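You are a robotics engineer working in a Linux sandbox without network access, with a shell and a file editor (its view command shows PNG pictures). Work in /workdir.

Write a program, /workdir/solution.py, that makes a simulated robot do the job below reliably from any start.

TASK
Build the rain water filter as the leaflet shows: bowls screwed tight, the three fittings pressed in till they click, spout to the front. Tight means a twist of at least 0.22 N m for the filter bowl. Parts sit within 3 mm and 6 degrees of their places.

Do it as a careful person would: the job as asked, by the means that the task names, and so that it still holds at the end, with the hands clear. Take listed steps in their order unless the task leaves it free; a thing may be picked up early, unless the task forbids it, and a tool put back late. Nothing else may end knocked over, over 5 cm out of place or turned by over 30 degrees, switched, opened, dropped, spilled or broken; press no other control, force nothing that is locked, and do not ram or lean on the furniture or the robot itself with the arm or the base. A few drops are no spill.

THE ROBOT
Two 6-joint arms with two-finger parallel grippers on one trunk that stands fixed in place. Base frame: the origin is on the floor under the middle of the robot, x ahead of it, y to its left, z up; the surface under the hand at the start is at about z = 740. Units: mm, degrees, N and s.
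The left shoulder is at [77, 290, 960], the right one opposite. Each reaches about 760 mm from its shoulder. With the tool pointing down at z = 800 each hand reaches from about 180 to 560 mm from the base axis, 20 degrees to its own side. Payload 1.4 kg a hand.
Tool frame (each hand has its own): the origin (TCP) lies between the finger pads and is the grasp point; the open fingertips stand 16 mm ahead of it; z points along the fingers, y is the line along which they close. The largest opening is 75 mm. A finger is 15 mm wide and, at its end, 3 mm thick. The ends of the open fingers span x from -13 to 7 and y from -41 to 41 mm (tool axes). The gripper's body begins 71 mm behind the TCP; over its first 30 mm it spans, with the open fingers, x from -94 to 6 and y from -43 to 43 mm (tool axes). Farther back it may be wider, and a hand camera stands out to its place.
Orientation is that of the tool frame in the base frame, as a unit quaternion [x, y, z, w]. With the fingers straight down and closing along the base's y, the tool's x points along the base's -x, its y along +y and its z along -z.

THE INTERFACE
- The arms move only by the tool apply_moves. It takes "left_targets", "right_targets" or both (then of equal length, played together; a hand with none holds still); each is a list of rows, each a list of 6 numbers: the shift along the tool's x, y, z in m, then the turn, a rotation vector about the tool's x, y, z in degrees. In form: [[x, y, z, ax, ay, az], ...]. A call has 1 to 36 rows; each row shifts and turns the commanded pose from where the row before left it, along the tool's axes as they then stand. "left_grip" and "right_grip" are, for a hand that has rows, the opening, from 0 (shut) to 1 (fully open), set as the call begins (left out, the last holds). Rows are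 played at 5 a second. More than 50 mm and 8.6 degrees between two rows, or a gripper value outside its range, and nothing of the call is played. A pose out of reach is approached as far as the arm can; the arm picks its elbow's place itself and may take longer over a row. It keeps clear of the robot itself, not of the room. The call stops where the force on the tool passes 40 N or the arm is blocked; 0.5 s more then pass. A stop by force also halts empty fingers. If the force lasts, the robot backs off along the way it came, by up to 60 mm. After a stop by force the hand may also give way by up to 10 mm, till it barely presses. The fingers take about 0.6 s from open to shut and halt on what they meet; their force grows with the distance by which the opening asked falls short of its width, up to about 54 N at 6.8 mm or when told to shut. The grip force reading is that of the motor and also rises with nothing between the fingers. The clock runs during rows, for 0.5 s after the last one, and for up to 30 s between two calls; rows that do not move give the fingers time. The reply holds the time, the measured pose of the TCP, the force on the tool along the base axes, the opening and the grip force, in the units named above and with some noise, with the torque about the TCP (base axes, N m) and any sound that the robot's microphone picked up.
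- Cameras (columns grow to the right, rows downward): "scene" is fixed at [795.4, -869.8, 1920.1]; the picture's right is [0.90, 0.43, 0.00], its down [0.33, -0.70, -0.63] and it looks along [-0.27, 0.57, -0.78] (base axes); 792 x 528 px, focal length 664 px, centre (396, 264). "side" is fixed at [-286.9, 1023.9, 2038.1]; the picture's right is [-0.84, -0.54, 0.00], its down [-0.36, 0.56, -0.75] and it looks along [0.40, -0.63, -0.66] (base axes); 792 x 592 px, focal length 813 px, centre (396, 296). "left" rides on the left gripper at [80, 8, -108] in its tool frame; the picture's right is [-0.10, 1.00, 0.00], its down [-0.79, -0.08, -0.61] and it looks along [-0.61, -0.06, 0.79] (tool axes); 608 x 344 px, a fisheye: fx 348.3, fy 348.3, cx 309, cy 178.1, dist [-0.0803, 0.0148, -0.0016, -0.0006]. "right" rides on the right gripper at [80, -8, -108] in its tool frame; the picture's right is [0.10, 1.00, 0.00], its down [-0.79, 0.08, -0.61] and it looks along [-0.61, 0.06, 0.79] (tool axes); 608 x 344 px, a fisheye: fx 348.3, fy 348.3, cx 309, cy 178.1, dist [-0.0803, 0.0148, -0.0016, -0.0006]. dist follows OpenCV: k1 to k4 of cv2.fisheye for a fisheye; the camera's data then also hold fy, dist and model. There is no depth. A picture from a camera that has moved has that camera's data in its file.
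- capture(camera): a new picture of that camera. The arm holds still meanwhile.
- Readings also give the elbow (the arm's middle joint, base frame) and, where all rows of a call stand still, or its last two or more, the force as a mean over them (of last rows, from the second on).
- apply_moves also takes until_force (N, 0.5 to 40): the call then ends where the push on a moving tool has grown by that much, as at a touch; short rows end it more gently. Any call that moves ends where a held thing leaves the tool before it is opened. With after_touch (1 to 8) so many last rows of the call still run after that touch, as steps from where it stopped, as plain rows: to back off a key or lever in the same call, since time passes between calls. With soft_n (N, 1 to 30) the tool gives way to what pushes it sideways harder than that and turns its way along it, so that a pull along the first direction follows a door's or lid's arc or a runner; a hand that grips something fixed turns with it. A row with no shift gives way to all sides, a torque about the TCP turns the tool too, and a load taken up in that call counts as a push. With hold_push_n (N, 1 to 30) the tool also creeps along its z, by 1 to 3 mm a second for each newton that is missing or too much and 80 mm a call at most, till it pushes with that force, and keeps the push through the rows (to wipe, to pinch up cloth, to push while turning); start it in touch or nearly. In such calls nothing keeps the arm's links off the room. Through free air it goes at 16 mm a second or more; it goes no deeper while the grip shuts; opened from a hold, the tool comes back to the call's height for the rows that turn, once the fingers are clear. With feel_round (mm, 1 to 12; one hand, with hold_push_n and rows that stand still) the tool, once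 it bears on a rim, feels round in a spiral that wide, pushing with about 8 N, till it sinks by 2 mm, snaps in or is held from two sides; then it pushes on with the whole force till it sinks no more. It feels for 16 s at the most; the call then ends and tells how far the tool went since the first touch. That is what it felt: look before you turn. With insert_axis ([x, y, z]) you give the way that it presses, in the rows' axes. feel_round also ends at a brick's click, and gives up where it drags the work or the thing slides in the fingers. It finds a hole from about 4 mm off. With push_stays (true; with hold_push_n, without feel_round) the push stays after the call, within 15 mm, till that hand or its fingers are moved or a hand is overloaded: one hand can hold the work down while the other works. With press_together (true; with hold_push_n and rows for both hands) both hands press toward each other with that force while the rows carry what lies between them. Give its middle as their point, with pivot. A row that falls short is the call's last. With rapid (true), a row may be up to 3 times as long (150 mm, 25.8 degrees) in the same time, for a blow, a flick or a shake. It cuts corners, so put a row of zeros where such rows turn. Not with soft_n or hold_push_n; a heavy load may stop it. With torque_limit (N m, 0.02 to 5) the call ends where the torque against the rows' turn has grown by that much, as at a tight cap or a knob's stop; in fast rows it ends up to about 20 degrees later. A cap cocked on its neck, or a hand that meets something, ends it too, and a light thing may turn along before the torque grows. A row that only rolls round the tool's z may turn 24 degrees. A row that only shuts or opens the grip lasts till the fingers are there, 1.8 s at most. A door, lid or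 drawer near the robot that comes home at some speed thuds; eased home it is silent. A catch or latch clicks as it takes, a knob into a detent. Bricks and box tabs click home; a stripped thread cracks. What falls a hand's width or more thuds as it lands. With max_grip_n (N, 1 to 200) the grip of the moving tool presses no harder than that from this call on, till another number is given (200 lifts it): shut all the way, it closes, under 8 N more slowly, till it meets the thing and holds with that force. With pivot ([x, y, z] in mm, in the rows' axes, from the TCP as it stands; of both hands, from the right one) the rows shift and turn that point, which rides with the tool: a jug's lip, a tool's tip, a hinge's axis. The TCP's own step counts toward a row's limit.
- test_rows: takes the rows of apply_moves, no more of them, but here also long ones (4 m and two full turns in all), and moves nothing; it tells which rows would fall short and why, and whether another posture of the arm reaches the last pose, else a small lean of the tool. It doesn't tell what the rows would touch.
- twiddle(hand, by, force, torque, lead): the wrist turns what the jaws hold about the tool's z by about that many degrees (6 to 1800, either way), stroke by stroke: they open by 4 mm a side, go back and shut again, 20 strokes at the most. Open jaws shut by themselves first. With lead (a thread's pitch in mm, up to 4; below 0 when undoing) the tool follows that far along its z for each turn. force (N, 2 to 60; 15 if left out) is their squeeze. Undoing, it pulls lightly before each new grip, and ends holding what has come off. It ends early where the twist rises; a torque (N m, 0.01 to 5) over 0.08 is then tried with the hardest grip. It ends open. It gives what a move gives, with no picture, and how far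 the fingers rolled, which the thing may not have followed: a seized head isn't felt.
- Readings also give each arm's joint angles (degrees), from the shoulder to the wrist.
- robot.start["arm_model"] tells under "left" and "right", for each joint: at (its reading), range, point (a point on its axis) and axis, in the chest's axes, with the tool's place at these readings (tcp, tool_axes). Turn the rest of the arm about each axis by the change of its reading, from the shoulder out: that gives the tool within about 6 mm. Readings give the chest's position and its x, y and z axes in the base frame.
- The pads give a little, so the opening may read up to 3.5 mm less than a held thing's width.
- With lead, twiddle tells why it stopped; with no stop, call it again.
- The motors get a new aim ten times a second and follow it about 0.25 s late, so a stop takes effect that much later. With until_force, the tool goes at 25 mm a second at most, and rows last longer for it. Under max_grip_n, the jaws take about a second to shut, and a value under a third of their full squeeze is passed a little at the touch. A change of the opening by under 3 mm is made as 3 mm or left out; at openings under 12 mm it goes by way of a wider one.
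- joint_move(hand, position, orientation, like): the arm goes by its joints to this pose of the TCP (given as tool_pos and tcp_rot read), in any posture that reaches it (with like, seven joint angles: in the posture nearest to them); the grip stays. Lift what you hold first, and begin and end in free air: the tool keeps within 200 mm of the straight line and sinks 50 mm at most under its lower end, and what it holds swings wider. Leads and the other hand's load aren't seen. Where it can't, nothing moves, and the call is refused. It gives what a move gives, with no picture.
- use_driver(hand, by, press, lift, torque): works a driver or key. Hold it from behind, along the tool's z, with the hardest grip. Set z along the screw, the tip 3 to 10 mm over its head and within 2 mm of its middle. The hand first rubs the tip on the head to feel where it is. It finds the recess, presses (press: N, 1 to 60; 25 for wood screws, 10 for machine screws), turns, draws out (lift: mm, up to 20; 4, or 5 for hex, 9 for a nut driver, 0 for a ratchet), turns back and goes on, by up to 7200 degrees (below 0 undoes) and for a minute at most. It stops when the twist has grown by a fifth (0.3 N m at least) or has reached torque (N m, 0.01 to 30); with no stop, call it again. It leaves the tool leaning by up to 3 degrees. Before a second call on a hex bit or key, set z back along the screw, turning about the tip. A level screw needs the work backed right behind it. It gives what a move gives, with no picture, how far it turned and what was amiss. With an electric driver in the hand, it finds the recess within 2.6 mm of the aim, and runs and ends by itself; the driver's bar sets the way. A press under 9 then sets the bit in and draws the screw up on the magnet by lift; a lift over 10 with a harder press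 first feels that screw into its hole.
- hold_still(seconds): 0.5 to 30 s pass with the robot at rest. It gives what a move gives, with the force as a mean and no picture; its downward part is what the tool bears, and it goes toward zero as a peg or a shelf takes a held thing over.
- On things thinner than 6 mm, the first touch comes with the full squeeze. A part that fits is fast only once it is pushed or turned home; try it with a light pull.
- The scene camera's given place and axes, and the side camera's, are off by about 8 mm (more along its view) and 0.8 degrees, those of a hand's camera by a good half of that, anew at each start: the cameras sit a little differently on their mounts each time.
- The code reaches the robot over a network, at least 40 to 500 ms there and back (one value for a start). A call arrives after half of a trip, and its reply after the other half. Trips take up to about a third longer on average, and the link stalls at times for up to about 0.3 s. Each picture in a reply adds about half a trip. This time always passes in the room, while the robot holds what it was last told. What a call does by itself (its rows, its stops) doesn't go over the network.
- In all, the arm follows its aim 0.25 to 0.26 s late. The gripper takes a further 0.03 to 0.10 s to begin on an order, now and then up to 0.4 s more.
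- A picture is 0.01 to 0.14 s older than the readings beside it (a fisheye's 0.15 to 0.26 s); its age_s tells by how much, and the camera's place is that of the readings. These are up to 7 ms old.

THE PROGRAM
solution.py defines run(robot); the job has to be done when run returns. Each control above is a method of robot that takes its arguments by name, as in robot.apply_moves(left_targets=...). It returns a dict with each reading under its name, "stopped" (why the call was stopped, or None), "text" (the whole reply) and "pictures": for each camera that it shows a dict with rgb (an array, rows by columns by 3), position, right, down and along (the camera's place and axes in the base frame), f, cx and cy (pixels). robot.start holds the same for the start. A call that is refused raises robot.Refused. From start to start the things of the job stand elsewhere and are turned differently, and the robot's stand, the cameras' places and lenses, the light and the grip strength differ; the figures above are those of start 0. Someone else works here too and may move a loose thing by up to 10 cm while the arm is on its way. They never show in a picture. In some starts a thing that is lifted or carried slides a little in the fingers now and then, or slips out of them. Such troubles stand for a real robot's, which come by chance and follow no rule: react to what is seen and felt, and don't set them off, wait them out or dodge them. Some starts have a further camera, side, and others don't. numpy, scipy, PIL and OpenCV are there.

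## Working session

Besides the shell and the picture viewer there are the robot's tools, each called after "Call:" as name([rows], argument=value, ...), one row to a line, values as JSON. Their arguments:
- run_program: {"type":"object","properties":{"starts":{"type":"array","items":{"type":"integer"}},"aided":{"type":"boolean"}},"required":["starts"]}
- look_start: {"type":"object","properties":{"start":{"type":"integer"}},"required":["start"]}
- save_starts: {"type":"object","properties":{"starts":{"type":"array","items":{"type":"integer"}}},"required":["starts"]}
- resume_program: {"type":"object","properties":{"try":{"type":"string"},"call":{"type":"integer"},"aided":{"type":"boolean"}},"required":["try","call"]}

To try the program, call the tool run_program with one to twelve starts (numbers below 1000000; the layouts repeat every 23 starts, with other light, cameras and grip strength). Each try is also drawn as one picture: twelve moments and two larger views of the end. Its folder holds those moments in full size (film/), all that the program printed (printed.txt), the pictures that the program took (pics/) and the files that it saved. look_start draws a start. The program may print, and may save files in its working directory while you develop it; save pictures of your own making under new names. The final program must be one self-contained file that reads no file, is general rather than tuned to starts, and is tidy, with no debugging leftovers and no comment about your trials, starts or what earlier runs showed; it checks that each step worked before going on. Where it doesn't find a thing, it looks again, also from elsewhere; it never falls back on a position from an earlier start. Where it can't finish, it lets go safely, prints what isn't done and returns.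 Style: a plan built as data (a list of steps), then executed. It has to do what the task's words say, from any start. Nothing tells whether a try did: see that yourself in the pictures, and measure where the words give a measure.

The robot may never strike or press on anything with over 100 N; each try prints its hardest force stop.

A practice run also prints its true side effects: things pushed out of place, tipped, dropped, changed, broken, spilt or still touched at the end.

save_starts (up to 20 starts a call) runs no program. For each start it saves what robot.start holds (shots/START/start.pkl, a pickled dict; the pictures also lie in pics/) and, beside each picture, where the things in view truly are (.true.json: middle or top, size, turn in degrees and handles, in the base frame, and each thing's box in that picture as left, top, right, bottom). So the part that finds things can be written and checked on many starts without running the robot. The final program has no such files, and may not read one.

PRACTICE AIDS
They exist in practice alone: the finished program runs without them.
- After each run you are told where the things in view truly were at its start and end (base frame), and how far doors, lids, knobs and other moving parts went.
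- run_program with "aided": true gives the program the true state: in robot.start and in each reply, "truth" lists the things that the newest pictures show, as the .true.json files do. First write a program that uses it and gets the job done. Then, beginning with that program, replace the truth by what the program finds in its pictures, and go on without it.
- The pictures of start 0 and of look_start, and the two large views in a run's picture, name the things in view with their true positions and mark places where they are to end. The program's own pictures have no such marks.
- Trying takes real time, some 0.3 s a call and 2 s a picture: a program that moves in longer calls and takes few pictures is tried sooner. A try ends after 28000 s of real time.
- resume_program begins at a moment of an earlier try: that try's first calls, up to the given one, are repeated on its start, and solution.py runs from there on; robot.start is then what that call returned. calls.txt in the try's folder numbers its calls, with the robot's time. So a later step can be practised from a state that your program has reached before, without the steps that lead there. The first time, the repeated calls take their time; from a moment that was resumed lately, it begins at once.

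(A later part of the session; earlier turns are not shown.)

```bash
cd /workdir; cat src/e_arm.py; cat src/c_things.py
```

```text
# ---------------------------------------------------------------- an arm

class Arm:
    """One arm, steered by its joints; they are soft and lag behind their aim by their friction."""
    STIFFNESS = np.array([80.0, 80, 80, 10, 10, 10])
    LAG = {1: np.array([0.45, 1.1, 0.65, 0.85, 0.6, 0.6]), -1: np.array([-0.45, -1.45, -1.05, -0.85, -0.6, -0.6])}
    RUN_UP = np.array([0.5, 0.8, 0.8, 1.2, 1.2, 1.2])

    def __init__(self, robot, hand):
        self.robot, self.hand, self.calibration = robot, hand, Calibration(hand)
        self.lag = {sign: lag.copy() for sign, lag in self.LAG.items()}
        self.way, self.trim = np.ones(6), np.zeros(6)
        self.tints, self.clicks, self.snags, self.synced = [], 0, [], True
        self.held, self.grasp, self.width, self.sure = None, None, 0.0, True
        self.read(robot.start)
        self.expect(self.reading)

    def read(self, reply):
        q = np.delete(reply[self.hand + '_joint angles'], 2)
        J = np.radians(jacobian(self.hand, q)[:3])
        short = reply[self.hand + '_tool_pos'] - forward(self.hand, q)[:3, 3]
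        self.reading = q + J.T @ np.linalg.solve(J @ J.T + np.eye(3), short)
        self.opening = float(reply[self.hand + '_opening'])
        self.force = np.array(reply.get(self.hand + '_mean force', reply[self.hand + '_contact_force']), float)
        self.torque = np.array(reply[self.hand + '_torque'], float)
        heard = ' '.join(line for line in reply.get('text', '').lower().splitlines() if line.startswith('heard'))
        self.clicks += ('snap' in heard or 'click' in heard) - ('pop' in heard)

    @property
    def q(self):
        return self.reading + Calibration.PLAY * np.clip((self.aim - self.reading) / 0.3, -1, 1)

    @property
    def tool(self):
        return self.calibration.tool(self.q)

    @property
    def empty(self):
        return self.opening < 1.5

    def joints(self, T):
        return self.calibration.joints(T)

    def load(self):
        return [(self.held.pieces, self.tool @ self.grasp)] if self.held else []

    def lead(self):
        return np.where(self.way > 0, self.lag[1], self.lag[-1]) + self.trim

    def expect(self, aim):
        """Takes the robot to be aiming exactly at this posture."""
        self.aim, self.command = aim.copy(), forward(self.hand, aim)

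    def rows(self, aims):
        """The rows for some aims, and the pose they command in the end; each makes up for the rounding of the last."""
        rows, command, fine = [], self.command, np.array([10, 10, 10, 100, 100, 100])
        for pose in forward(self.hand, aims):
            row = np.round(untwist(inv(command) @ pose) * fine) / fine
            rows.append((row / (1000, 1000, 1000, 1, 1, 1)).tolist())
            command = command @ twist(row)
        return rows, command

    def play(self, aims, opening=None, **options):
        """Sends the joints through these aims, one a row."""
        if not self.synced:
            self.resync()
        steps, first, last = [], self.aim, self.aim
        for aim in np.clip(aims, Q_LOW + 0.3, Q_HIGH - 0.3):
            aim[2] = max(aim[2], 17.0)
            span = untwist(inv(forward(self.hand, last)) @ forward(self.hand, aim))
            count = int(max(norm(span[:3]) / 42, norm(span[3:]) / 7.5)) + 1
            steps += [last + (aim - last) * (k + 1) / count for k in range(count)]
            last = aim
        if opening is not None:
            options[self.hand + '_grip'] = float(np.clip(opening / 75, 0, 1))
        for k in range(0, len(steps), 36):
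            rows, command = self.rows(steps[k:k + 36])
            try:
                reply = self.robot.apply_moves(**{self.hand + '_targets': rows}, **options)
            except self.robot.Refused as refusal:
                raise Trouble(f'a move was refused: {refusal}') from refusal
            self.read(reply)
            self.aim, self.command = steps[k:k + 36][-1], command
            if reply['stopped'] or 'out of reach' in reply['text']:
                self.expect(self.reading)
                self.synced = False
                if reply['stopped'] or np.abs(steps - first).max() > 0.5:
                    raise Trouble(f"the {self.hand} arm was stopped: {reply['stopped'] or 'it fell short'}")

    def resync(self):
        """Makes the aim known again after a stop."""
        aim = np.clip(self.reading, Q_LOW + 2, Q_HIGH - 2)
        T = forward(self.hand, aim)
        try:
            self.read(self.robot.joint_move(hand=self.hand, position=T[:3, 3].tolist(), like=np.insert(aim, 2, 0).tolist(),
                                            orientation=Rotation.from_matrix(T[:3, :3]).as_quat().tolist()))
            self.expect(aim)
        except self.robot.Refused:
            pass
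        self.synced = True

    def wait(self, rows=2, opening=None, **options):
        self.play([self.aim] * rows, opening, **options)

    def aims_for(self, postures, extra=0.0):
        """Aims that lead the postures by the friction of the joints as they move."""
        aims, last = [], self.q
        for q in postures:
            moved = np.abs(q - last) > 0.12
            way = np.where(moved, np.sign(q - last), self.way)
            self.trim[way != self.way] = 0
            self.way, last = way, np.where(moved, q, last)
            aims.append(q + self.lead() + extra)
        return aims

    def follow(self, postures, opening=None, rest=2, **options):
        aims = self.aims_for(postures)
        self.play(aims + aims[-1:] * rest, opening, **options)

    def line(self, goal, step=8.0):
        """Postures along the straight line from where the tool is, slowing down at the end."""
        span = untwist(inv(self.tool) @ goal)
        count = int(max(norm(span[:3]), 4 * norm(span[3:])) / step) + 1
        shares = np.r_[np.arange(1, count), count - 0.55, count - 0.2, count] / count
        postures = self.joints(np.array([blend(self.tool, goal, s) for s in shares]))
        if leeway(postures).min() < 0:
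            raise Trouble(f'a pose is out of reach of the {self.hand} arm')
        return postures

    def glide(self, goal, step=8.0, opening=None):
        self.follow(self.line(goal, step), opening)

    def withdraw(self, way, step=6.0, **options):
        """Shifts the tool, as far as the arm reaches."""
        postures = self.joints(shift(np.linspace(0, way, int(norm(way) / step) + 2)[1:]) @ self.tool)
        within = np.minimum.accumulate(leeway(postures)) > min(-2, leeway(self.q) - 1)
        if within.any():
            self.follow(postures[within], **options)

    def miss(self, goal, point=(0, 0, 0)):
        """How far a point of the tool lies from where it would be at the goal."""
        return apply(self.tool, point) - apply(goal, point)

    def settle(self, goal, back, point=(0, 0, 0), tolerance=1.0, along=3.0, tries=6):
        """Runs up to the goal from back (a shift), again and again till the point is close across that way."""
        q, start = self.joints(goal), self.joints(shift(back) @ goal)
        if min(leeway(q), leeway(start)) < 0:
            raise Trouble(f'a pose is out of reach of the {self.hand} arm')
        way = np.where(q >= start, 1, -1)
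        start = q - way * np.maximum(np.abs(q - start), self.RUN_UP)
        trim = np.zeros(6)
        for attempt in range(tries):
            self.follow([start], rest=1)
            for _ in range(2):
                stuck = (q - self.q) * way < 0.4 * self.RUN_UP
                if stuck.any():
                    self.play([self.aim + (start - self.q) * stuck] * 2)
            self.way, self.trim = way, trim
            self.play([start + (q - start) * s + self.lead() for s in (0.3, 0.55, 0.75, 0.9, 1, 1, 1)])
            error = np.clip(q - self.q, -1, 1)
            for sign, lag in self.lag.items():
                lag[:] = np.clip(lag + 0.15 * (error + trim) * (way == sign), self.LAG[sign] - 0.6, self.LAG[sign] + 0.6)
            trim = 0.85 * trim + (0.65 if attempt == 0 else 0.4) * error
            self.trim = self.aim - q - np.where(way > 0, self.lag[1], self.lag[-1])
            miss = self.miss(goal, point)
            if attempt and norm(miss) > 10:
                raise Trouble(f'something is in the way of the {self.hand} arm')
            if max(norm(np.cross(miss, unit(back))) / tolerance, abs(miss @ unit(back)) / along) < 1 + 0.3 * attempt:
                break

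    def bend_for(self, force, point, torque=(0, 0, 0)):
        """How much farther the joints have to aim for the tool to exert this force at a place, and this torque."""
        J = jacobian(self.hand, self.reading)
        moment = np.cross(point - self.tool[:3, 3], force) / 1000 + torque
        return np.degrees((J[:3].T @ force / 1000 + J[3:].T @ moment) / self.STIFFNESS)

    def push(self, forces, point, q):
        """Pushes straight down with one force after the other at a point of the tool, which is held up near the posture q."""
        bend = self.bend_for(-UP, apply(self.tool, point))
        way = np.where(np.abs(bend) * max(forces) > 0.4, np.sign(bend), self.way)
        self.trim[way != self.way], self.way = 0, way
        self.play([q + self.lead() + force * bend for force in forces])

    def relax(self):
        self.trim = np.zeros(6)
        self.play([self.q + 0.5 * self.lead()] * 2)


# ---------------------------------------------------------------- the things

DECK = 32.8
PORT_TOP = 45.9
NECK_TOP = DECK + 14
NECKS = (85.0, -10.0, -105.0)
PORTS = {'hose tail': 197.0, 'gauge': 150.0, 'spout': -178.0}
LABEL_OFFSET, LABEL_HEIGHT = 27.5, 18.1


def manifold_pieces():
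    body = Piece('blue', [[x * (42 - a), y * (215 - b), z] for x in (1, -1) for y in (1, -1) for a, b, z in
                          ((0, 3, 2), (3, 0, 2), (0, 3, DECK - 3), (3, 0, DECK - 3), (3, 3, DECK))])
    pieces = [body, block('plate', (-52, 52), (-218, 218), (0, 2))]
    for y in PORTS.values():
        pieces += [prism('grey', 10.9, DECK - 1, PORT_TOP, at=(0, y)),
                   prism('hole', 4.9, PORT_TOP, PORT_TOP + 0.05, at=(0, y), sides=16)]
    for y, colour in zip(NECKS, ('white', 'black', 'orange')):
        pieces += [prism('blue', 23, DECK - 1, NECK_TOP, at=(0, y)),
                   block(colour, (-42.05, -42), y + LABEL_OFFSET + np.array([-6.45, 6.45]), (9.7, 26.6))]
    return pieces


@dataclass(eq=False)
class Kind:
    """A sort of thing. Its origin is the middle of its foot, and z is its axis.

    A rest is a way of standing or lying: a turn, a height over the table, and the heights over that of the level
    slices that show it best. A grip is a height on the axis, the point of the tool that goes there, and its drawback.
    A wayside is a turn in which it may be put down on the table for a new grasp, and its drawback.
    Blur is the room that a flat piece seems to fill in the slices.
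    """
    name: str
    pieces: list
    rests: list = ()
    round: bool = True
    width: float = 0.0
    grips: list = ()
    waysides: list = ((np.eye(4), 0),)
    blur: list = ()

    def __post_init__(self):
        points = np.vstack([np.linspace(p.points[a], p.points[b], int(math.dist(p.points[a], p.points[b]) / 8) + 2)
                            for p in self.pieces for a, b in p.edges[:, :2]])
        self.skin = points[np.unique(np.round(points / 7), axis=0, return_index=True)[1]]
        self.corners = np.vstack([p.points for p in self.pieces])
        self.middle = (points.min(0) + points.max(0)) / 2
        self.radius = norm(points - self.middle).max()

    def resting(self, turned, on=0.0):
        """The pose for this turn, with the middle over the origin and the lowest point at a height over the table."""
        middle = apply(turned, self.middle)
        return shift(-middle[0], -middle[1], TABLE + on - apply(turned, self.corners)[:, 2].min()) @ turned

    def tidy(self, pose):
        """The pose with its axis as in a rest, if it is close to one; a round thing is spun to a level y axis."""
        axis, middle = pose[:3, 2], apply(pose, self.middle)
        off = min((angle_between(turned[:3, 2], UP) - angle_between(axis, UP) for turned, _, _ in self.rests), key=abs)
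        if abs(off) < (10 if self is GAUGE else 5) and (self.round or abs(axis[2]) < 0.5):
            pose = shift(middle) @ twist(np.r_[0, 0, 0, off * unit(np.cross(UP, axis))]) @ shift(-middle) @ pose
        return frame(pose[:3, 3], pose[:3, 2], pose[:3, 0] if abs(pose[2, 2]) > 0.999 else UP) if self.round else pose


UPRIGHT, LYING, UPSIDE_DOWN = np.eye(4), ry(90.0), ry(180.0)
HOLES = (-63.3, 0.0, 63.3)
HOLDER_TOP, STEM = 22.0, 12.0


def cartridge(name, colour):
    return Kind(name, [prism(colour, 17.6, 0, 82), prism('bore', 5.5, 82, 82.05, sides=12)],
                [(UPRIGHT, 0, (75,)), (UPRIGHT, 0, (28,)), (LYING, 0, (18,))], width=36, grips=[(66, (-3, 0, 2), 0), (60, (0, 0, 7), 0.5)],
                waysides=[(UPRIGHT, 0), (LYING, 3)])


MANIFOLD = Kind('manifold', manifold_pieces(), round=False)
LEAFLET = Kind('leaflet', [Piece('white', [[x + d, y, z] for x, z in ((-96.5, 0), (54, 267)) for y in (-210, 210) for d in (0, 12)])],
               [(UPRIGHT, 0, (12, 40))], round=False)
SEAL_REST = Kind('seal rest', [block('wood', (-35, 35), (-135, 135), (0, 8))] +
                 [block('wood', (x - 3, x + 3), (-125, 125), (8, 16)) for x in (-12, 12)], [(UPRIGHT, 0, (6,))], round=False)
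HOLDER = Kind('fittings holder', [block('wood', (-25, 25), (-95, 95), (0, HOLDER_TOP))] +
              [prism('hole', 5.2, HOLDER_TOP, HOLDER_TOP + 0.05, at=(0, y), sides=12) for y in HOLES],
              [(UPRIGHT, 0, (18,))], round=False)
SEAL = Kind('seal', hoop('red', 26.6, 2.8), [(UPRIGHT, 16, (3,)), (UPRIGHT, 0, (3,))],
            width=5.5, grips=[(2.8, (-0.5, y, 12), 0) for y in (26.4, -26.4)])
CARTRIDGES = {'white': cartridge('pleated cartridge', 'white'), 'black': cartridge('carbon cartridge', 'black'),
              'orange': cartridge('resin cartridge', 'orange')}
BOWL = Kind('bowl', [prism('blue', 29.6, 1.5, 11.5), prism('glass', 27.9, 0, 80.5), prism('glass', 27.9, 80.5, 85.5, top=21),
                     prism('blue', 16.1, 85.5, 98.6)], [(UPRIGHT, 0, (6, 70, 93)), (ry(91.0), 0, (34, 55))],
            width=56, grips=[(56, (-3, 0, 2), 0), (68, (-4, 0, 0), 0.5), (72, (0, 0, 7), 1.5), (56, (0, 0, 10), 3)],
            waysides=[(UPRIGHT, 0), (ry(91.0), 3)])
HOSE_TAIL = Kind('hose tail', [prism('brass', 4.6, 0.4, STEM), prism('brass', 9.7, STEM, 25.6), prism('brass', 5.9, 25.6, 47.3, top=5.2)],
                 [(LYING, 0, (12,)), (UPRIGHT, 0, (24, 40))], width=20,
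                 grips=[(21.5, (0, 0, 9), 0), (21.5, (0, 0, 11), 0.4)], waysides=[(LYING, 0)])
BARB = Kind("hose tail's barb", HOSE_TAIL.pieces, width=12, grips=[(35, (0, 0, 9), 0), (37, (0, 0, 9), 0.3)])
GAUGE = Kind('gauge', [prism('brass', 4.7, 0.4, STEM), prism('brass', 7.3, STEM, 25.5), prism('steel', 18, 25.5, 40),
                       prism('white', 16.8, 40, 40.05)],
             [(UPRIGHT, 0, (40,)), (UPSIDE_DOWN, 0, (18, 34)), (ry(155.0), 0, (28, 40)), (LYING, 0, (18,)), (ry(61.5), 0, (7, 19))],
             width=36, grips=[(33, (-1, 0, 6), 0), (31, (0, 0, 10), 0.6)], waysides=[(ry(61.5), 0), (LYING, 1)],
             blur=[prism('white', 15, 28, 52)])
SPOUT = Kind('spout', [prism('white', 4.7, 0, STEM), prism('white', 10.5, STEM, 50), bar('chrome', 4.2, (10, 0, 44), (41.7, 0, 44)),
                       bar('chrome', 4.2, (40.7, 0, 44.7), (46.2, 0, 37.5)), bar('chrome', 4.2, (46, 0, 38.5), (46.7, 0, 26.5))],
             [(UPRIGHT, HOLDER_TOP - STEM, (45,)), (UPRIGHT, 0, (40,)), (rx(90.0) @ rz(-8.0), 0, (9,)), (rx(-90.0) @ rz(8.0), 0, (9,))],
             round=False, width=21, grips=[(34, (-1, 0, 5), 0), (26, (0, 0, 9), 0.3), (23, (0, 0, 11), 0.6), (17, (0, 0, 11), 1.2)],
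             waysides=[(rx(90.0) @ rz(-8.0), 0), (rx(-90.0) @ rz(8.0), 0)])
FIRM = {MANIFOLD: DECK, SEAL_REST: 16.0, HOLDER: HOLDER_TOP}


# Each row is a section of a finger: z, its two ends in x, then how far it stands out inside and outside at these ends.
FINGER = np.array([[16, 6.7, -5.4, 0.06, 0.03, 2.85, 2.5], [-9.6, 6.4, -26.1, 0.08, 0.37, 7.4, 4],
                   [-48, 8, -63.4, 2.2, 3.6, 21.35, 10], [-60, 9.7, -92, 4, 2.1, 23.35, 20]])


def finger_sections(opening):
    """The corners of both fingers, by finger, section and corner."""
    return np.array([[[[x, side * (opening / 2 + y), z] for x, y in ((near, a), (far, b), (far, d), (near, c))]
                      for z, near, far, a, b, c, d in FINGER] for side in (1, -1)])


def gripper_pieces(opening):
    fingers = [Piece('dark', f[k:k + 2].reshape(-1, 3)) for f in finger_sections(opening) for k in range(3)]
    half = max(opening / 2 + 27, 52)
    return fingers + [block('dark', (-93, 11), (-half, half), (-75, -57))]


@dataclass
class Seat:
    """Heights of a part's foot on the manifold: clear of all, at the rim of its hole, let go, loose, and home."""
    clear: float
    rim: float
    release: float
    loose: float
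    home: float


SEATS = {SEAL: Seat(NECK_TOP + 35, NECK_TOP, NECK_TOP, DECK, DECK),
         BOWL: Seat(DECK + 102, NECK_TOP, NECK_TOP, NECK_TOP, NECK_TOP - 9.3),
         **dict.fromkeys(CARTRIDGES.values(), Seat(NECK_TOP + 30, NECK_TOP, DECK, DECK, DECK)),
         **dict.fromkeys((HOSE_TAIL, GAUGE, SPOUT), Seat(PORT_TOP + 25, PORT_TOP, PORT_TOP - 9, PORT_TOP - 9, PORT_TOP - STEM))}
```

```bash
cd /workdir; tail -70 runs/044_start79/out.txt | cut -c1-220; ls runs/044_start79 | tail -30; ls runs/044_start79/state_* | tail -10
```

```text
 526 1273    down [0.4,-0.2,-0.3] F [0.4,-0.6,4.3]
 531 1280   confirm at[541,-295,836] tilt0 | true-est[-0.5,0.1,-0.3] tilt0 85/168
 531 1280 == screw bowl -105.0 cpu79
 533 1293   aim at[540,-295,836] tilt0 | true-est[-0.0,0.0,-0.3] tilt0 38/39
 541 1308   gripped 55.2 miss [-0.4,-1.1,-1.7] r q[3,49,66,60,81,-89] tilt7 roll0 o75
 614 1500    swing -30 torque 0.53 [2.9,4.5,-3.9]
 620 1510    swing -3 torque 0.59 [-0.6,0.4,-3.6]
 621 1511    swing -4 torque 0.74 [-0.8,0.1,-3.6]
 622 1513    OFF r aim [3.5,47.9,65.0,60.7,82.3,-82.1] d [0.3,-1.3,-1.8,0.9,0.5,5.0] F [-3.5,-2.1,-6.2] 3
 622 1513    swing -6 torque 0.82 [-0.7,0.1,-3.5]
 626 1520   turned -1116.0 free torque [8.6,11.0,14.0]
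 626 1520 == place hose tail 197.0 cpu84
 626 1520  take hose tail r q[22,41,104,40,125,103] tilt37 roll0 o42
 632 1539   aim at[428,-232,749] tilt90 | true-est[1.4,1.4,0.7] tilt90 102/130
 640 1554   gripped 18.3 miss [1.9,0.0,-1.4] 
 644 1571   inhand [-0.1] [0.3,0.1,0.1] 14/27 14/26 o18.3 at[539,10,831] tilt1 | true-est[0.5,-0.1,-1.0] tilt2 bias [0.4,-0.5,1.0]
 644 1571   lower r q[50,68,61,35,139,-106] tilt52 roll0 o42 to [540.0,7.0,776.9]
 652 1586    push 3 [-0.9,198.3,39.2] F [2.7,0.3,3.4]
 652 1586    down [-1.4,1.9,1.3] F [2.7,0.3,3.4]
 660 1605   confirm at[539,7,800] tilt0 | true-est[0.5,0.2,-0.7] tilt0 51/80
 660 1605 == press hose tail 197.0 cpu86
 663 1610   aim at[540,8,800] tilt0 51/80
 669 1621   gripped 10.2 miss [1.2,0.6,0.3] r q[36,56,58,37,106,31] tilt30 roll0 o34
 670 1623    push 6 [0.9,199.8,34.6] F [5.2,4.6,8.5]
 671 1625    push 12 [0.9,199.6,34.3] F [2.5,1.2,9.3]
 672 1628    push 17 [0.0,199.4,34.3] F [0.4,-1.1,7.6]
 673 1631    push 22 [-0.3,198.5,33.9] F [-7.4,-6.5,7.5]
 674 1634 heard: snap
 674 1634    push 26 [0.5,199.5,33.3] F [7.4,5.0,10.8]
 678 1642 == place gauge 150.0 cpu87
 678 1642  take gauge l q[58,60,73,18,131,59] tilt51 roll-6 o58
 684 1668   aim at[427,-129,764] tilt155 | true-est[1.5,-0.6,0.7] tilt157 64/103
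 689 1678   gripped 34.5 miss [0.9,-1.0,-0.1] 
 693 1691   inhand [1.4] [-0.1,-0.1,0.5] 39/64 42/66 o34.5 at[358,249,790] tilt61 | true-est[2.1,-0.4,-3.9] tilt66 bias None
 693 1691   lower l q[-17,46,116,34,47,67] tilt43 roll0 o58 to [365.0,267.8,744.0]
 700 1703    down [0.8,-0.9,3.6] F [-5.1,-2.6,6.5]
 705 1711   confirm at[365,250,754] tilt62 | true-est[1.8,0.3,-0.6] tilt61 22/50
 705 1711  take gauge l q[26,37,114,37,103,-66] tilt16 roll0 o58
 709 1726   aim at[365,252,754] tilt62 | true-est[2.1,-2.5,-1.4] tilt61 74/111
 714 1735   gripped 34.5 miss [-1.1,-0.3,-0.9] 
 718 1749   inhand [-0.2] [1.4,0.2,0.3] 46/91 44/90 o34.5 at[538,-42,827] tilt0 | true-est[0.1,-1.1,-1.0] tilt1 bias [-1.0,-0.1,0.5]
 718 1749   lower l q[28,58,63,25,57,-36] tilt44 roll0 o58 to [540.0,-40.0,776.9]
 731 1773    push 3 [-1.3,151.4,37.2] F [2.6,-0.4,4.1]
 731 1773    down [-0.3,1.5,-0.1] F [2.6,-0.4,4.1]
 736 1781   confirm at[540,-40,796] tilt0 | true-est[0.4,0.3,-0.5] tilt0 32/66
 736 1781 == press gauge 150.0 cpu96
 738 1786   aim at[540,-40,796] tilt0 | true-est[0.0,-0.0,-0.5] tilt0 32/66
 743 1795   gripped 34.5 miss [-0.8,-1.0,-1.3] l q[30,64,50,39,62,-38] tilt37 roll0 o58
 744 1798    push 6 [-0.7,150.3,32.3] F [2.9,-0.8,8.8]
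 745 1800    push 12 [-0.7,150.2,32.2] F [-1.9,2.3,10.2]
 746 1802 heard: snap
 746 1802    push 17 [-0.9,150.6,30.9] F [-6.0,4.3,8.5]
 750 1810 == place spout -178.0 cpu97
 750 1810  take spout r q[-36,51,92,57,88,-19] tilt24 roll8 o43
 755 1836   aim at[312,-453,755] tilt90 yaw159 | true-est[1.8,1.2,-7.3] tilt90 yaw70 116/235
 761 1847   gripped 19.5 miss [-1.2,-0.0,0.4] 
 764 1856   inhand [0.1] [23.4,0.6,6.7] 6/73 10/74 o19.5 at[520,-360,807] tilt2 yaw-135 | true-est[10.7,10.6,17.1] tilt33 yaw-157 bias None
 764 1856  MAKESHIFT
Trouble: there is no place for the spout.
 764 1856  recover
 766 1866  MAKESHIFT
Trouble: there is no place for the spout.
 766 1866  recover
 768 1874  MAKESHIFT
Trouble: there is no place for the spout.
 768 1874  recover
 770 1882  MAKESHIFT
Trouble: there is no place for the spout.
Not done: the spout pressed in.
 774 1904 END pics 80 cpu127
look_753.pkl
look_755.pkl
look_76.pkl
look_764.pkl
look_78.pkl
look_84.pkl
look_9.pkl
look_95.pkl
look_98.pkl
out.txt
pics
printed.txt
solution.py
state_125.pkl
state_148.pkl
state_187.pkl
state_218.pkl
state_242.pkl
state_336.pkl
state_371.pkl
state_44.pkl
state_470.pkl
state_531.pkl
state_626.pkl
state_660.pkl
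state_678.pkl
state_736.pkl
state_750.pkl
state_76.pkl
state_95.pkl
runs/044_start79/state_44.pkl
runs/044_start79/state_470.pkl
runs/044_start79/state_531.pkl
runs/044_start79/state_626.pkl
runs/044_start79/state_660.pkl
runs/044_start79/state_678.pkl
runs/044_start79/state_736.pkl
runs/044_start79/state_750.pkl
runs/044_start79/state_76.pkl
runs/044_start79/state_95.pkl
```

```bash
cd /workdir; export OMP_NUM_THREADS=1 OPENBLAS_NUM_THREADS=1; head -30 runs/044_start79/out.txt | cut -c1-200; cat dev/show.py; python3 dev/show.py 044_start79 spout 70 753 755 764
```

```text
  44  114 survey ['plea', 'carb', 'resi'] pics 21 sightings [11, 10]
    [('leafl', '[13.3,2.0,-5.8]'), ('bowl', '[0.0,1.0,-1.0]'), ('bowl', '[0.3,0.3,-0.6]'), ('bowl', '[0.2,1.5,0.2]'), ('pleat', '[0.1,-0.9,-0.3]'), ('carbo', '[-0.7,-0.5,-0.7]'), ('resin', '[-0.2,-0.0
  44  114 == clear hose tail 197.0 cpu35
  44  114 == clear gauge 150.0 cpu35
  44  114 == clear spout -178.0 cpu36
  44  114 == place seal -105.0 cpu37
  44  114  take seal r q[22,29,120,28,88,81] tilt0 roll0 o17
  47  150   aim at[374,-126,758] tilt0 | true-est[1.2,-0.6,0.8] tilt0 123/152
  58  170   gripped 4.2 miss [1.1,1.4,-0.9] 
  61  178   inhand [-0.8] [1.0,-0.3,-0.4] 125/145 122/143 o4.2 at[538,-293,826] tilt2 | true-est[0.6,-1.3,-2.1] tilt1 bias [-0.1,-0.3,0.3]
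  61  178   lower r q[-5,45,83,48,89,91] tilt0 roll0 o27 to [540.0,-295.0,786.8]
  71  196    down [1.1,0.3,3.3] F [4.0,-0.1,6.3]
  76  204   confirm at[539,-295,777] tilt0 | true-est[-0.3,-0.8,-1.6] tilt0 84/107
  76  204 == place seal -10.0 cpu42
  76  204  take seal r q[43,47,87,42,88,29] tilt0 roll0 o27
  78  214   aim at[352,-42,759] tilt0 | true-est[0.3,-0.4,0.0] tilt0 123/157
  81  220   gripped 3.9 miss [-0.2,0.6,0.8] 
  84  230   inhand [-0.0] [1.1,0.2,0.2] 127/146 124/146 o3.9 at[541,-202,827] tilt0 | true-est[-0.2,1.7,-2.4] tilt1 bias None
  84  230   lower r q[17,48,77,51,88,-89] tilt0 roll0 o27 to [540.0,-200.0,786.8]
  90  241    down [0.4,-0.6,1.4] F [0.9,-0.6,4.8]
  95  248   confirm at[540,-201,776] tilt0 | true-est[-0.8,0.7,-1.4] tilt0 86/103
  95  248 == place seal 85.0 cpu45
  95  248  take seal r q[53,57,68,51,88,37] tilt0 roll0 o27
  98  256   aim at[324,45,758] tilt0 | true-est[0.1,-0.6,1.2] tilt0 128/157
 103  266   gripped 4.5 miss [-0.9,1.1,-0.9] 
 106  277   inhand [-0.1] [-0.5,0.3,-0.6] 122/152 121/153 o4.5 at[537,-104,823] tilt0 | true-est[0.1,1.5,-2.3] tilt1 bias [0.6,0.1,0.0]
 106  277   lower r q[27,54,66,56,89,-94] tilt0 roll0 o27 to [540.0,-105.0,786.8]
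 120  304    down [-0.2,3.0,4.0] F [2.1,0.2,5.8]
 125  311   confirm at[540,-106,776] tilt0 | true-est[0.0,0.5,-1.3] tilt0 84/100
 125  311 == place resin cartridge -105.0 cpu47
"""show.py run kindname half_mm calls... : crops with overlay"""
exec(open('/workdir/dev/lib.py').read())
ALL={k.name:k for k,_ in INVENTORY}
def load_look(run,n):
    d=pickle.load(open(f'/workdir/runs/{run}/look_{n}.pkl','rb'))
    F=sorted(glob.glob(f'/workdir/runs/{run}/pics/*.png'),key=lambda f:int(f.split('/')[-1].split('_')[0]));L=looks(run);f=[F[L.index(n)-len(L)]]
    pic=json.load(open(f[0][:-3]+'json'));pic['rgb']=np.array(Image.open(f[0]).convert('RGB'))
    s=Shot(pic,d['pose'],[]);s.hide(gripper_pieces(d['opening']),inv(d['mount']));s.rgb=pic['rgb'];s.d=d
    s.things=[(ALL[k],P) for k,P in d['things']]
    if d['held']:s.things.append((ALL[d['held'][0]],d['pose']@inv(d['mount'])@d['held'][1]))
    return s
def looks(run):return sorted(int(f.split('_')[-1][:-4]) for f in glob.glob(f'/workdir/runs/{run}/look_*.pkl'))
if __name__=='__main__':
    run,name,half=sys.argv[1:4];ims=[];L=looks(run)
    for n in sys.argv[4:]:
        n=max(k for k in L if k<=int(n));s=load_look(run,n)
        if name=='full':ims.append(s.rgb);continue
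        if name[0]=='@':p=apply(s.d['M'],eval(name[1:]))
        else:
            c=[(k,P) for k,P in s.things if k.name.startswith(name)];k,P=c[-1] if s.d['held'] else min(c,key=lambda t:norm(t[1][:3,3]-apply(s.pose,(0,0,170))));p=apply(P,k.middle)
        im=crop(s,p,float(half),300,[(k.pieces,P) for k,P in s.things if norm(apply(P,k.middle)-p)<60]);cv2.putText(im,str(n),(3,14),0,.5,(255,255,0));ims.append(im)
    tile(ims,min(len(ims),2 if name=='full' else 4))
```

View /workdir/v/a.png

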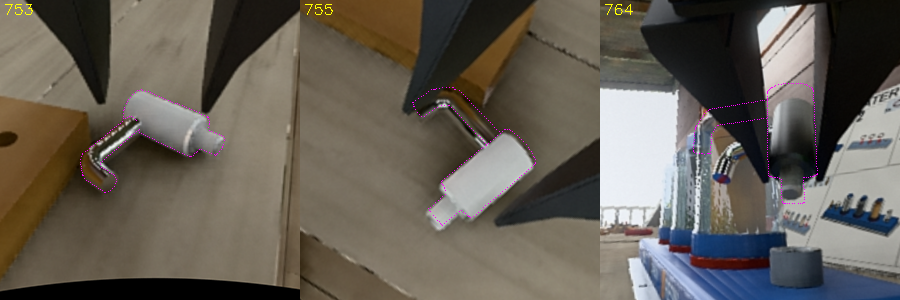

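```bash
cd /workdir; cat src/dz_search.py; cat dev/x_log.py
```

```text
# ---------------------------------------------------------------- finding things

CELL = 3.0


class Search:
    """Looks for things in a rectangle of the table, in level slices through what the pictures show."""

    def __init__(self, shots, low, high):
        self.shots = shots
        self.xs, self.ys = (np.arange(a, b, CELL) for a, b in zip(low, high))
        self.projections = {}

    def projection(self, height):
        if height not in self.projections:
            points = np.stack(np.broadcast_arrays(self.xs[None], self.ys[:, None], height), -1).astype(np.float32)
            self.projections = {height: []}
            for shot in self.shots:
                coarse = apply(inv(shot.pose), cv2.resize(points, None, fx=0.25, fy=0.25, interpolation=cv2.INTER_AREA))
                weight = np.clip(300 / norm(coarse), 0, 1.5) ** 2 * (norm(coarse) < 750)
                fine = cv2.resize(np.dstack([shot.lens.project(coarse), weight]).astype(np.float32), points.shape[1::-1])
                self.projections[height].append((fine[..., :2].copy(), fine[..., 2]))
        return self.projections[height]

    def slice(self, colour, height, covers):
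        """How well the pictures agree that each place at this height has the colour."""
        total, weights = 0.0, 0.12
        for shot, cover, (pixels, weight) in zip(self.shots, covers, self.projection(height)):
            usable = shot.usable(colour, height, cover)
            total = total + weight * cv2.remap(shot.map(colour) * usable, pixels, None, cv2.INTER_LINEAR)
            weights = weights + weight * cv2.remap(usable, pixels, None, cv2.INTER_LINEAR)
        return (total / weights) ** 2

    def peaks(self, kind, pose, heights, slices):
        """The places, with how well they fit, where the slices look like the sections of a thing turned like this."""
        half = int(kind.radius / CELL) + 4
        offsets = np.dstack(np.meshgrid(*2 * [np.arange(-half, half + 1) * CELL]))
        fit, shares = 0, 0
        for height in heights:
            points = apply(inv(pose), np.dstack([offsets, np.full(offsets.shape[:2], height)]))
            for colour, section in sections(kind, points).items():
                around = cv2.dilate(section, np.ones((5, 5))) - section
                shape = section / section.sum() - around / around.sum()
                share = 0.5 if colour == 'chrome' else 1
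                fit = fit + share * cv2.filter2D(slices(colour, height), -1, shape, borderType=cv2.BORDER_CONSTANT)
                shares += share
        fit = fit / shares
        rows, columns = np.nonzero((fit == cv2.dilate(fit, np.ones((9, 9)))) & (fit > max(0.08, fit.max() / 3)))
        return [(fit[r, c], shift(self.xs[c], self.ys[r], 0) @ pose) for r, c in zip(rows, columns)]

    def guesses(self, kind, rests, scenery, count):
        """For each rest, the poses that fit the slices best."""
        covers = [shot.cover(scenery) for shot in self.shots]
        slices = functools.cache(lambda colour, height: self.slice(colour, height, covers))
        chosen = []
        for turned, on, heights in rests:
            symmetric = kind.round and abs(turned[2, 2]) > 0.999
            yaws = [0.0] if symmetric else np.arange(-45, 46, 3.0) if kind.radius > 90 else np.arange(0, 360, 10.0)
            peaks = [peak for yaw in yaws
                     for peak in self.peaks(kind, rz(yaw) @ kind.resting(turned, on), np.add(heights, TABLE + on), slices)]
            enough = len(chosen) + count
            for fit, pose in sorted(peaks, key=lambda peak: -peak[0])[:200]:
                if len(chosen) < enough and not any(alike(kind, pose, other, 12, 22) for _, other in chosen):
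                    chosen.append((fit, pose))
        best = max([fit for fit, _ in chosen], default=0)
        return [(fit, pose) for fit, pose in chosen if fit > 0.45 * best]

    def find(self, kind, scenery, count=1, rests=None, lean=3.0, hints=()):
        """The best fits for so many things of a kind; fewer where the pictures show no more."""
        fits = []
        for fit, pose in self.guesses(kind, rests or kind.rests, scenery, 16 if kind is GAUGE else 2 * count + 2) + [(0.2, hint) for hint in hints]:
            views = best_views(kind, pose, self.shots)
            radii, tilt, slides = ((7, 4, 2.5, 2.5), lean, [0]) if kind.radius < 70 else ((10, 7, 4, 2.5, 2.5), 1.5, range(-44, 45, 22))
            for start in pose @ shift(0, slides, 0) if views else ():
                fits.append((fit, fit_thing(kind, start, level_spread(kind, start, 5, 2, tilt, 10), views, scenery, radii)))
        for shot in self.shots:
            shot.maps.clear()
        found = []
        for _, fit in sorted(fits, key=lambda pair: -pair[0] - 1.5 * pair[1].agreeing / (pair[1].expected + 40)):
            if fit.share > 0.33 and len(found) < count and not any(alike(kind, fit.pose, f.pose, 40, 360) for f in found):
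                found.append(fit)
        return found


def sections(kind, points):
    """For each colour that can be told, which of the points lie in a piece of it."""
    out = {}
    for piece in [*kind.pieces, *kind.blur]:
        low, high = piece.points.min(0) - 0.5, piece.points.max(0) + 0.5
        inside = ((points > low) & (points < high)).all(-1)
        inside[inside] = (points[inside] @ piece.normals.T + piece.offsets).max(-1, initial=-1) < 0.5
        if piece.colour in COLOURS and inside.any():
            out[piece.colour] = np.maximum(out.get(piece.colour, 0), inside.astype(np.float32))
    return out


def apart(kind, a, b):
    """The distance and the angle between two poses of a thing."""
    angle = angle_between(a[..., :3, 2], b[..., :3, 2])
    if not kind.round:
        angle = np.maximum(angle, angle_between(a[..., :3, 0], b[..., :3, 0]))
    return norm(apply(a, kind.middle) - apply(b, kind.middle)), angle


def alike(kind, a, b, distance, angle):
    far, turned = apart(kind, a, b)
    return far < distance and turned < angle


def spread_about(pose, pivot, *sigmas):
    """The covariance, in a thing's own axes, of errors along and about the axes of another frame."""
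    T = inv(pose) @ pivot
    A = np.kron(np.eye(2), T[:3, :3])
    A[:3, 3:] = np.radians(np.cross(T[:3, 3], T[:3, :3].T).T)
    return A @ spread_of(*sigmas) @ A.T


def level_spread(kind, pose, sideways, upward, lean, turn):
    return spread_about(pose, shift(apply(pose, kind.middle)), sideways, sideways, upward, lean, lean, turn)


@dataclass
class Fit:
    pose: np.ndarray
    spread: np.ndarray
    agreeing: int
    expected: int

    @property
    def share(self):
        return self.agreeing / (self.expected + 8)

    def unless(self, other, factor):
        """This fit, or the other where that is so many times better."""
        return other if other.agreeing > factor * self.agreeing + 5 and other.share > self.share else self


def fit_thing(kind, pose, spread, shots, scenery, radii=(7, 4, 2.5, 2.5), slack=0.9):
    """Fits a thing's borders to those in the pictures, from a pose whose errors have this covariance."""
    def view(shot):
        camera = inv(shot.pose)
        others = [(pieces, camera @ T) for pieces, T in scenery]
        scale = shot.lens.focal[0] / norm(apply(camera @ pose, kind.middle))
        return (lambda P: (camera @ P, camera @ P),
                lambda T, radius: shot.match(kind.pieces, T, max(2.5, radius * min(scale, 2.5)), others, slack=slack * scale))
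    spread = spread + spread_of(0, 0, 0, 0, 0, 5 * (kind is SPOUT))
    best, H, _, agreeing, expected = align([view(shot) for shot in shots], pose, spread, radii)
    return Fit(best, np.linalg.inv(H + np.linalg.inv(spread)), agreeing, expected)


def fit_in_hand(kind, tool, grasp, shot, scenery):
    """Fits a held thing to the hand's picture; it may have sunk between the fingers or turned about them."""
    pose, roll = tool @ grasp, 5 if kind is SEAL else 1

    def best_from(starts, far, sunk, turn, radii=(9, 6, 4, 2.5, 1.5)):
        spreads = [spread_about(start, tool, far, 0.4, far, roll, turn, roll) + level_spread(kind, start, 0, sunk, 0, 0)
                   for start in starts]
        return max((fit_thing(kind, start, spread, [shot], scenery, radii, slack=0.2) for start, spread in zip(starts, spreads)),
                   key=lambda fit: fit.share)

    turn = 0.5 if shot.end_on(pose) else 2
    fit = best_from([pose], 1.3, 0, turn, (3, 2, 1.5)).unless(best_from([pose], 1.8, 4, turn), 1.15)
    if kind is BOWL or kind in CARTRIDGES.values():
        lower = best_from(shift(0, 0, [-9, -18, -27, -36]) @ pose, 2, 3, turn)
        fit = lower if lower.share > fit.share + 0.1 else fit
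    if fit.share < 0.3:
        slid = [shift(far * way) @ pose for way in (pose[:3, 2], tool[:3, 2]) for far in (-22, -11, 11, 22)]
        slid += [tool @ ry(angle) @ grasp for angle in (-32.0, -16.0, 0.0, 16.0, 32.0)]
        fit = fit.unless(best_from(slid, 3, 0, 6), 2)
    return fit


def best_views(kind, pose, shots, count=4):
    """The pictures that show a thing largest, from different sides."""
    points, middle = apply(pose, kind.skin[::4]), apply(pose, kind.middle)
    eyes = np.array([shot.pose[:3, 3] for shot in shots]) - middle
    worth = np.array([shot.sees(points).mean() for shot in shots]) ** 2 / norm(eyes)
    chosen = []
    while len(chosen) < count and worth.max() > 1e-4:
        chosen.append(shots[worth.argmax()])
        worth = worth * np.clip(angle_between(eyes, eyes[worth.argmax()]) / 30, 0.3, 1) * (worth < worth.max())
    return chosen
import base64,zlib,traceback
NAMES={'seal':'rubber seal','bowl':'filter bowl','gauge':'pressure gauge','spout':'outlet spout'}
ALL={k.name:k for k,_ in INVENTORY}
class Spy:
    def __init__(s,r):
        s.r=r;s.n=0;s.said=set();s.t=r.start.get('time',0);s.truth=r.start.get('truth');s.pics=0;s.start=r.start;s.Refused=r.Refused
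    def __getattr__(s,name):
        f=getattr(s.r,name)
        def call(**k):
            s.n+=1;rep=f(**k);s.t=rep.get('time',s.t)
            if name=='capture':s.truth=rep.get('truth');s.pics+=1
            if rep.get('stopped'):log('STOP',rep['stopped'])
            for l in rep.get('text','').splitlines():
                if l.lower().startswith('heard'):log(l)
                elif name!='capture' and not rep.get('stopped') and not l.startswith(('left_','right_','time','chest','truth')) and l[:25] not in s.said and 'joints allow' not in l:log('TEXT',l[:300]);s.said.add(l[:25])
            return rep
        return call
SPY=None;CELL_=None
def log(*a):print('%4d %4.0f'%(SPY.n,SPY.t),*a)
def r1(v):return str(np.round(v,1).tolist()).replace(' ','')
def to_true():
    M=CELL_.manifold.pose;return shift(490+50*round((M[0,3]-490)/50),10+50*round((M[1,3]-10)/50),740)@inv(M)
def versus(kind,pose):
    P=to_true()@pose;c=apply(P,kind.middle);T=[t for t in SPY.truth or [] if t['name']==NAMES.get(kind.name,kind.name)]
    me='at%s tilt%d'%(str(np.round(c).astype(int).tolist()).replace(' ',''),round(angle_between(P[:3,2],UP)))+('' if kind.round else ' yaw%d'%wrap(heading(P[:3,0])+90))
    if not T:return me
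    t=min(T,key=lambda t:norm(c-t['centre']));return me+' | true-est%s tilt%d'%(r1(t['centre']-c),t['tilt'])+('' if kind.round else ' yaw%d'%t['yaw'])
FITS=[]
_fit=fit_thing
def fit_thing(*a,**k):
    f=_fit(*a,**k);FITS.append(f);SW[0]=a[0] is SPOUT and a[1][2,2]>.9;del FITS[:-14];return f
def sh(n=1):
    r=' '.join('%d/%d'%(f.agreeing,f.expected) for f in (FITS if n>1 else [max(FITS[-(5 if SW[0] else 1):],key=lambda f:f.share)] if FITS else [])[-n:]);return r
SW=[0]
def wrapm(cls,name,before=None,after=None):
    old=getattr(cls,name)
    def new(self,*a,**k):
        if before:before(self,*a,**k)
        r=old(self,*a,**k)
        if after:after(self,r,*a,**k)
        return r
    setattr(cls,name,new)
def hd(h):
    T=h.station.pose@h.tool
    return '%s q%s tilt%d roll%d o%d%s'%(h.arm.hand[0],str(np.round(h.arm.joints(T)).astype(int).tolist()).replace(' ',''),angle_between(T[:3,2],-UP),90-angle_between(T[:3,1],UP),h.opening,'' if h.way[2]>.999 else ' back')
def save_state(b):
    c=b.cell
    st=dict(M=c.manifold.pose,things=[(t.kind.name,t.pose,t.seat,t.lost,t.missed,t.faint,t.threaded,t.fast) for t in c.things],labels={y:k.name for y,k in b.labels.items()},
      arms={h:dict({k:getattr(a,k) for k in('lag','way','trim','tints','synced','aim','command','reading','opening')},cal=(a.calibration.values,a.calibration.spread,a.calibration.sightings,a.calibration.finger_sightings)) for h,a in c.arms.items()})
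    pickle.dump(st,open('state_%d.pkl'%SPY.n,'wb'))
def step_in(name):
    def f(b,kind,y):
        log('==',name,kind.name,y,'cpu%d'%time.process_time());save_state(b)
    return f
for _n in('clear','place','screw','press'):wrapm(Builder,_n,step_in(_n))
wrapm(Builder,'take',lambda b,t,h:log(' take',t.kind.name,hd(h)))
wrapm(Builder,'grip',lambda b,k,h,g,*a:log('  aim',versus(k,g@inv(h.tool)),sh()),lambda b,r,k,h,g,*a:log('  gripped %.1f miss'%h.arm.opening,r1(h.arm.miss(g)),hd(h) if h.station.lift==0 else ''))
wrapm(Builder,'check_hand',lambda b,a:setattr(b,'g0',a.grasp),lambda b,s,a:log('  inhand',r1(untwist(a.grasp@shift(a.held.kind.middle)@inv(b.g0@shift(a.held.kind.middle)))[[4]]),r1(apply(a.grasp,a.held.kind.middle)-apply(b.g0,a.held.kind.middle)),sh(2),'o%.1f'%a.opening,versus(a.held.kind,s.pose@inv(a.calibration.mount())@a.grasp),'bias',r1(apply(s.bias,a.tool[:3,3])-a.tool[:3,3]) if s.sighting else None))
_settle=Arm.settle
def settle(a,goal,back,point=(0,0,0),*x,**k):
    M=[];a.miss=lambda g,p=(0,0,0):(M.append(Arm.miss(a,g,p)),M[-1])[1]
    try:_settle(a,goal,back,point,*x,**k)
    finally:del a.miss
    if norm(M[-1])>2.5:log('   settle',r1(M),'F',r1(a.force))
Arm.settle=settle
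wrapm(Planner,'makeshifts',lambda p,a:log(' MAKESHIFT'))
def played(a,r,aims,*x,**k):
    d=a.aim-a.reading
    if VERB or (np.abs(d).max()>5 and norm(a.force)<9):log('   OFF',a.hand[0],'aim',r1(a.aim),'d',r1(d),'F',r1(a.force),len(aims))
VERB=False
wrapm(Arm,'play',None,played)
def skipping(name):
    old=getattr(Builder,name)
    setattr(Builder,name,lambda b,k,y:None if STATE and (name=='clear' and any(t.seat is not None for t in b.cell.things) or b.seated(k,y) and (b.seated(k,y).fast or k not in(BOWL,HOSE_TAIL,GAUGE,SPOUT))) else old(b,k,y))
def lower_in(b,a,st,g):
    log('  lower',hd(b.way_out[a]),'to',r1((to_true()@st.pose)[:3,3]));b.cell.goal=(g,a.grasp[:3,3])
wrapm(Builder,'lower',lower_in,lambda b,r,a,st,g:log('   down',r1(a.miss(g,a.grasp[:3,3])),'F',r1(a.force)))
def pushed(a,r,f,p,q):
    log("   push",max(f),r1(apply(inv(CELL_.manifold.pose)@a.tool,p)),'F',r1(a.force))
wrapm(Arm,'push',None,pushed)
wrapm(Builder,'confirm',None,lambda b,r,a,t,*x:log('  confirm',versus(t.kind,t.pose),sh()))
def swung(b,r,a,g,s,e,f=0):
    if r>.3:log('   swing %.0f torque %.2f'%(e,r),r1(a.miss(g(e))))
    b.swings=getattr(b,'swings',[])+[(e-s,r)]
wrapm(Builder,'swing',None,swung)
def screwed(b,r,k,y):log('  turned',sum(d for d,_ in b.swings if d<0),'free torque',r1(np.percentile([t*100 for d,t in b.swings if d<-10],[10,50,90])))
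wrapm(Builder,'screw',lambda b,k,y:setattr(b,'swings',[]),screwed)
class Abort(Exception):pass
def recovering(b):
    log(' recover');b.troubles=getattr(b,'troubles',0)+1
    if b.troubles>MAXT:raise Abort()
MAXT=14
wrapm(Builder,'recover',recovering)
wrapm(Builder,'astray',None,lambda b,r,t:t.kind.round or log('  astray %.1f'%r,versus(t.kind,t.pose),sh()))
wrapm(Watcher,'seek',lambda w,t:log(' SEEK',t.kind.name,versus(t.kind,t.pose),sh()),lambda w,r,t:log('  found',versus(t.kind,t.pose),sh()))
def surveyed(w,labels):
    log('survey',[k.name[:4] for k in labels.values()],'pics',SPY.pics,'sightings',[len(a.calibration.sightings) for a in w.cell.arms.values()]);SPY.truth=[t for T in SEEN[::-1] for t in T]
    print('   ',[(t.kind.name[:5],versus(t.kind,t.pose).split('true-est')[-1].split(' ')[0]) for t in w.cell.things]);BUILDER.labels=labels
SEEN=[]
wrapm(Watcher,'survey',None,surveyed)
def looked(c,s,a):
    SEEN.append(SPY.truth or [])
    pickle.dump(dict(pose=s.pose,mount=a.calibration.mount(),opening=a.opening,hand=a.hand,M=c.manifold.pose,truth=SPY.truth,held=a.held and (a.held.kind.name,a.grasp),things=[(t.kind.name,t.pose) for t in c.standing(c.manifold)]),open('look_%d.pkl'%SPY.n,'wb'))
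wrapm(Cell,'look',None,looked)
STATE=globals().get('STATE')
for _n in('clear','place','screw','press'):skipping(_n)
def built(b,r,robot):
    global CELL_,BUILDER
    CELL_,BUILDER=b.cell,b
    if STATE:
        st=pickle.loads(zlib.decompress(base64.b64decode(STATE)));c=b.cell;c.manifold=Thing(MANIFOLD,st['M']);c.things=[Thing(ALL[n],*x) for n,*x in st['things']]
        for h,d in st['arms'].items():
            a=c.arms[h];k=a.calibration;k.values,k.spread,k.sightings,k.finger_sightings=d.pop('cal');a.__dict__.update(d)
        for t in c.things:
            if t.kind is BOWL and t.seat is not None and len(st['things'][0])<6 and np.allclose(t.pose,b.seat_pose(t.seat,SEATS[BOWL].home)):t.fast=True
        b.labels={y:ALL[n] for y,n in st['labels'].items()};b.watcher.survey=lambda:b.labels
wrapm(Builder,'__init__',None,built)
_run=run
def run(robot):
    global SPY
    SPY=Spy(robot)
    if STATE:
        SPY.start=robot.hold_still(seconds=.5);SPY.n=CALL+1
    try:_run(SPY)
    except Exception:print(traceback.format_exc())
    log('END pics',SPY.pics,'cpu%d'%time.process_time())
wrapm(Builder,'feel_down',None,lambda b,r,a,g:log('   FELT',r1(a.miss(g)),'F',r1(a.force)))
```

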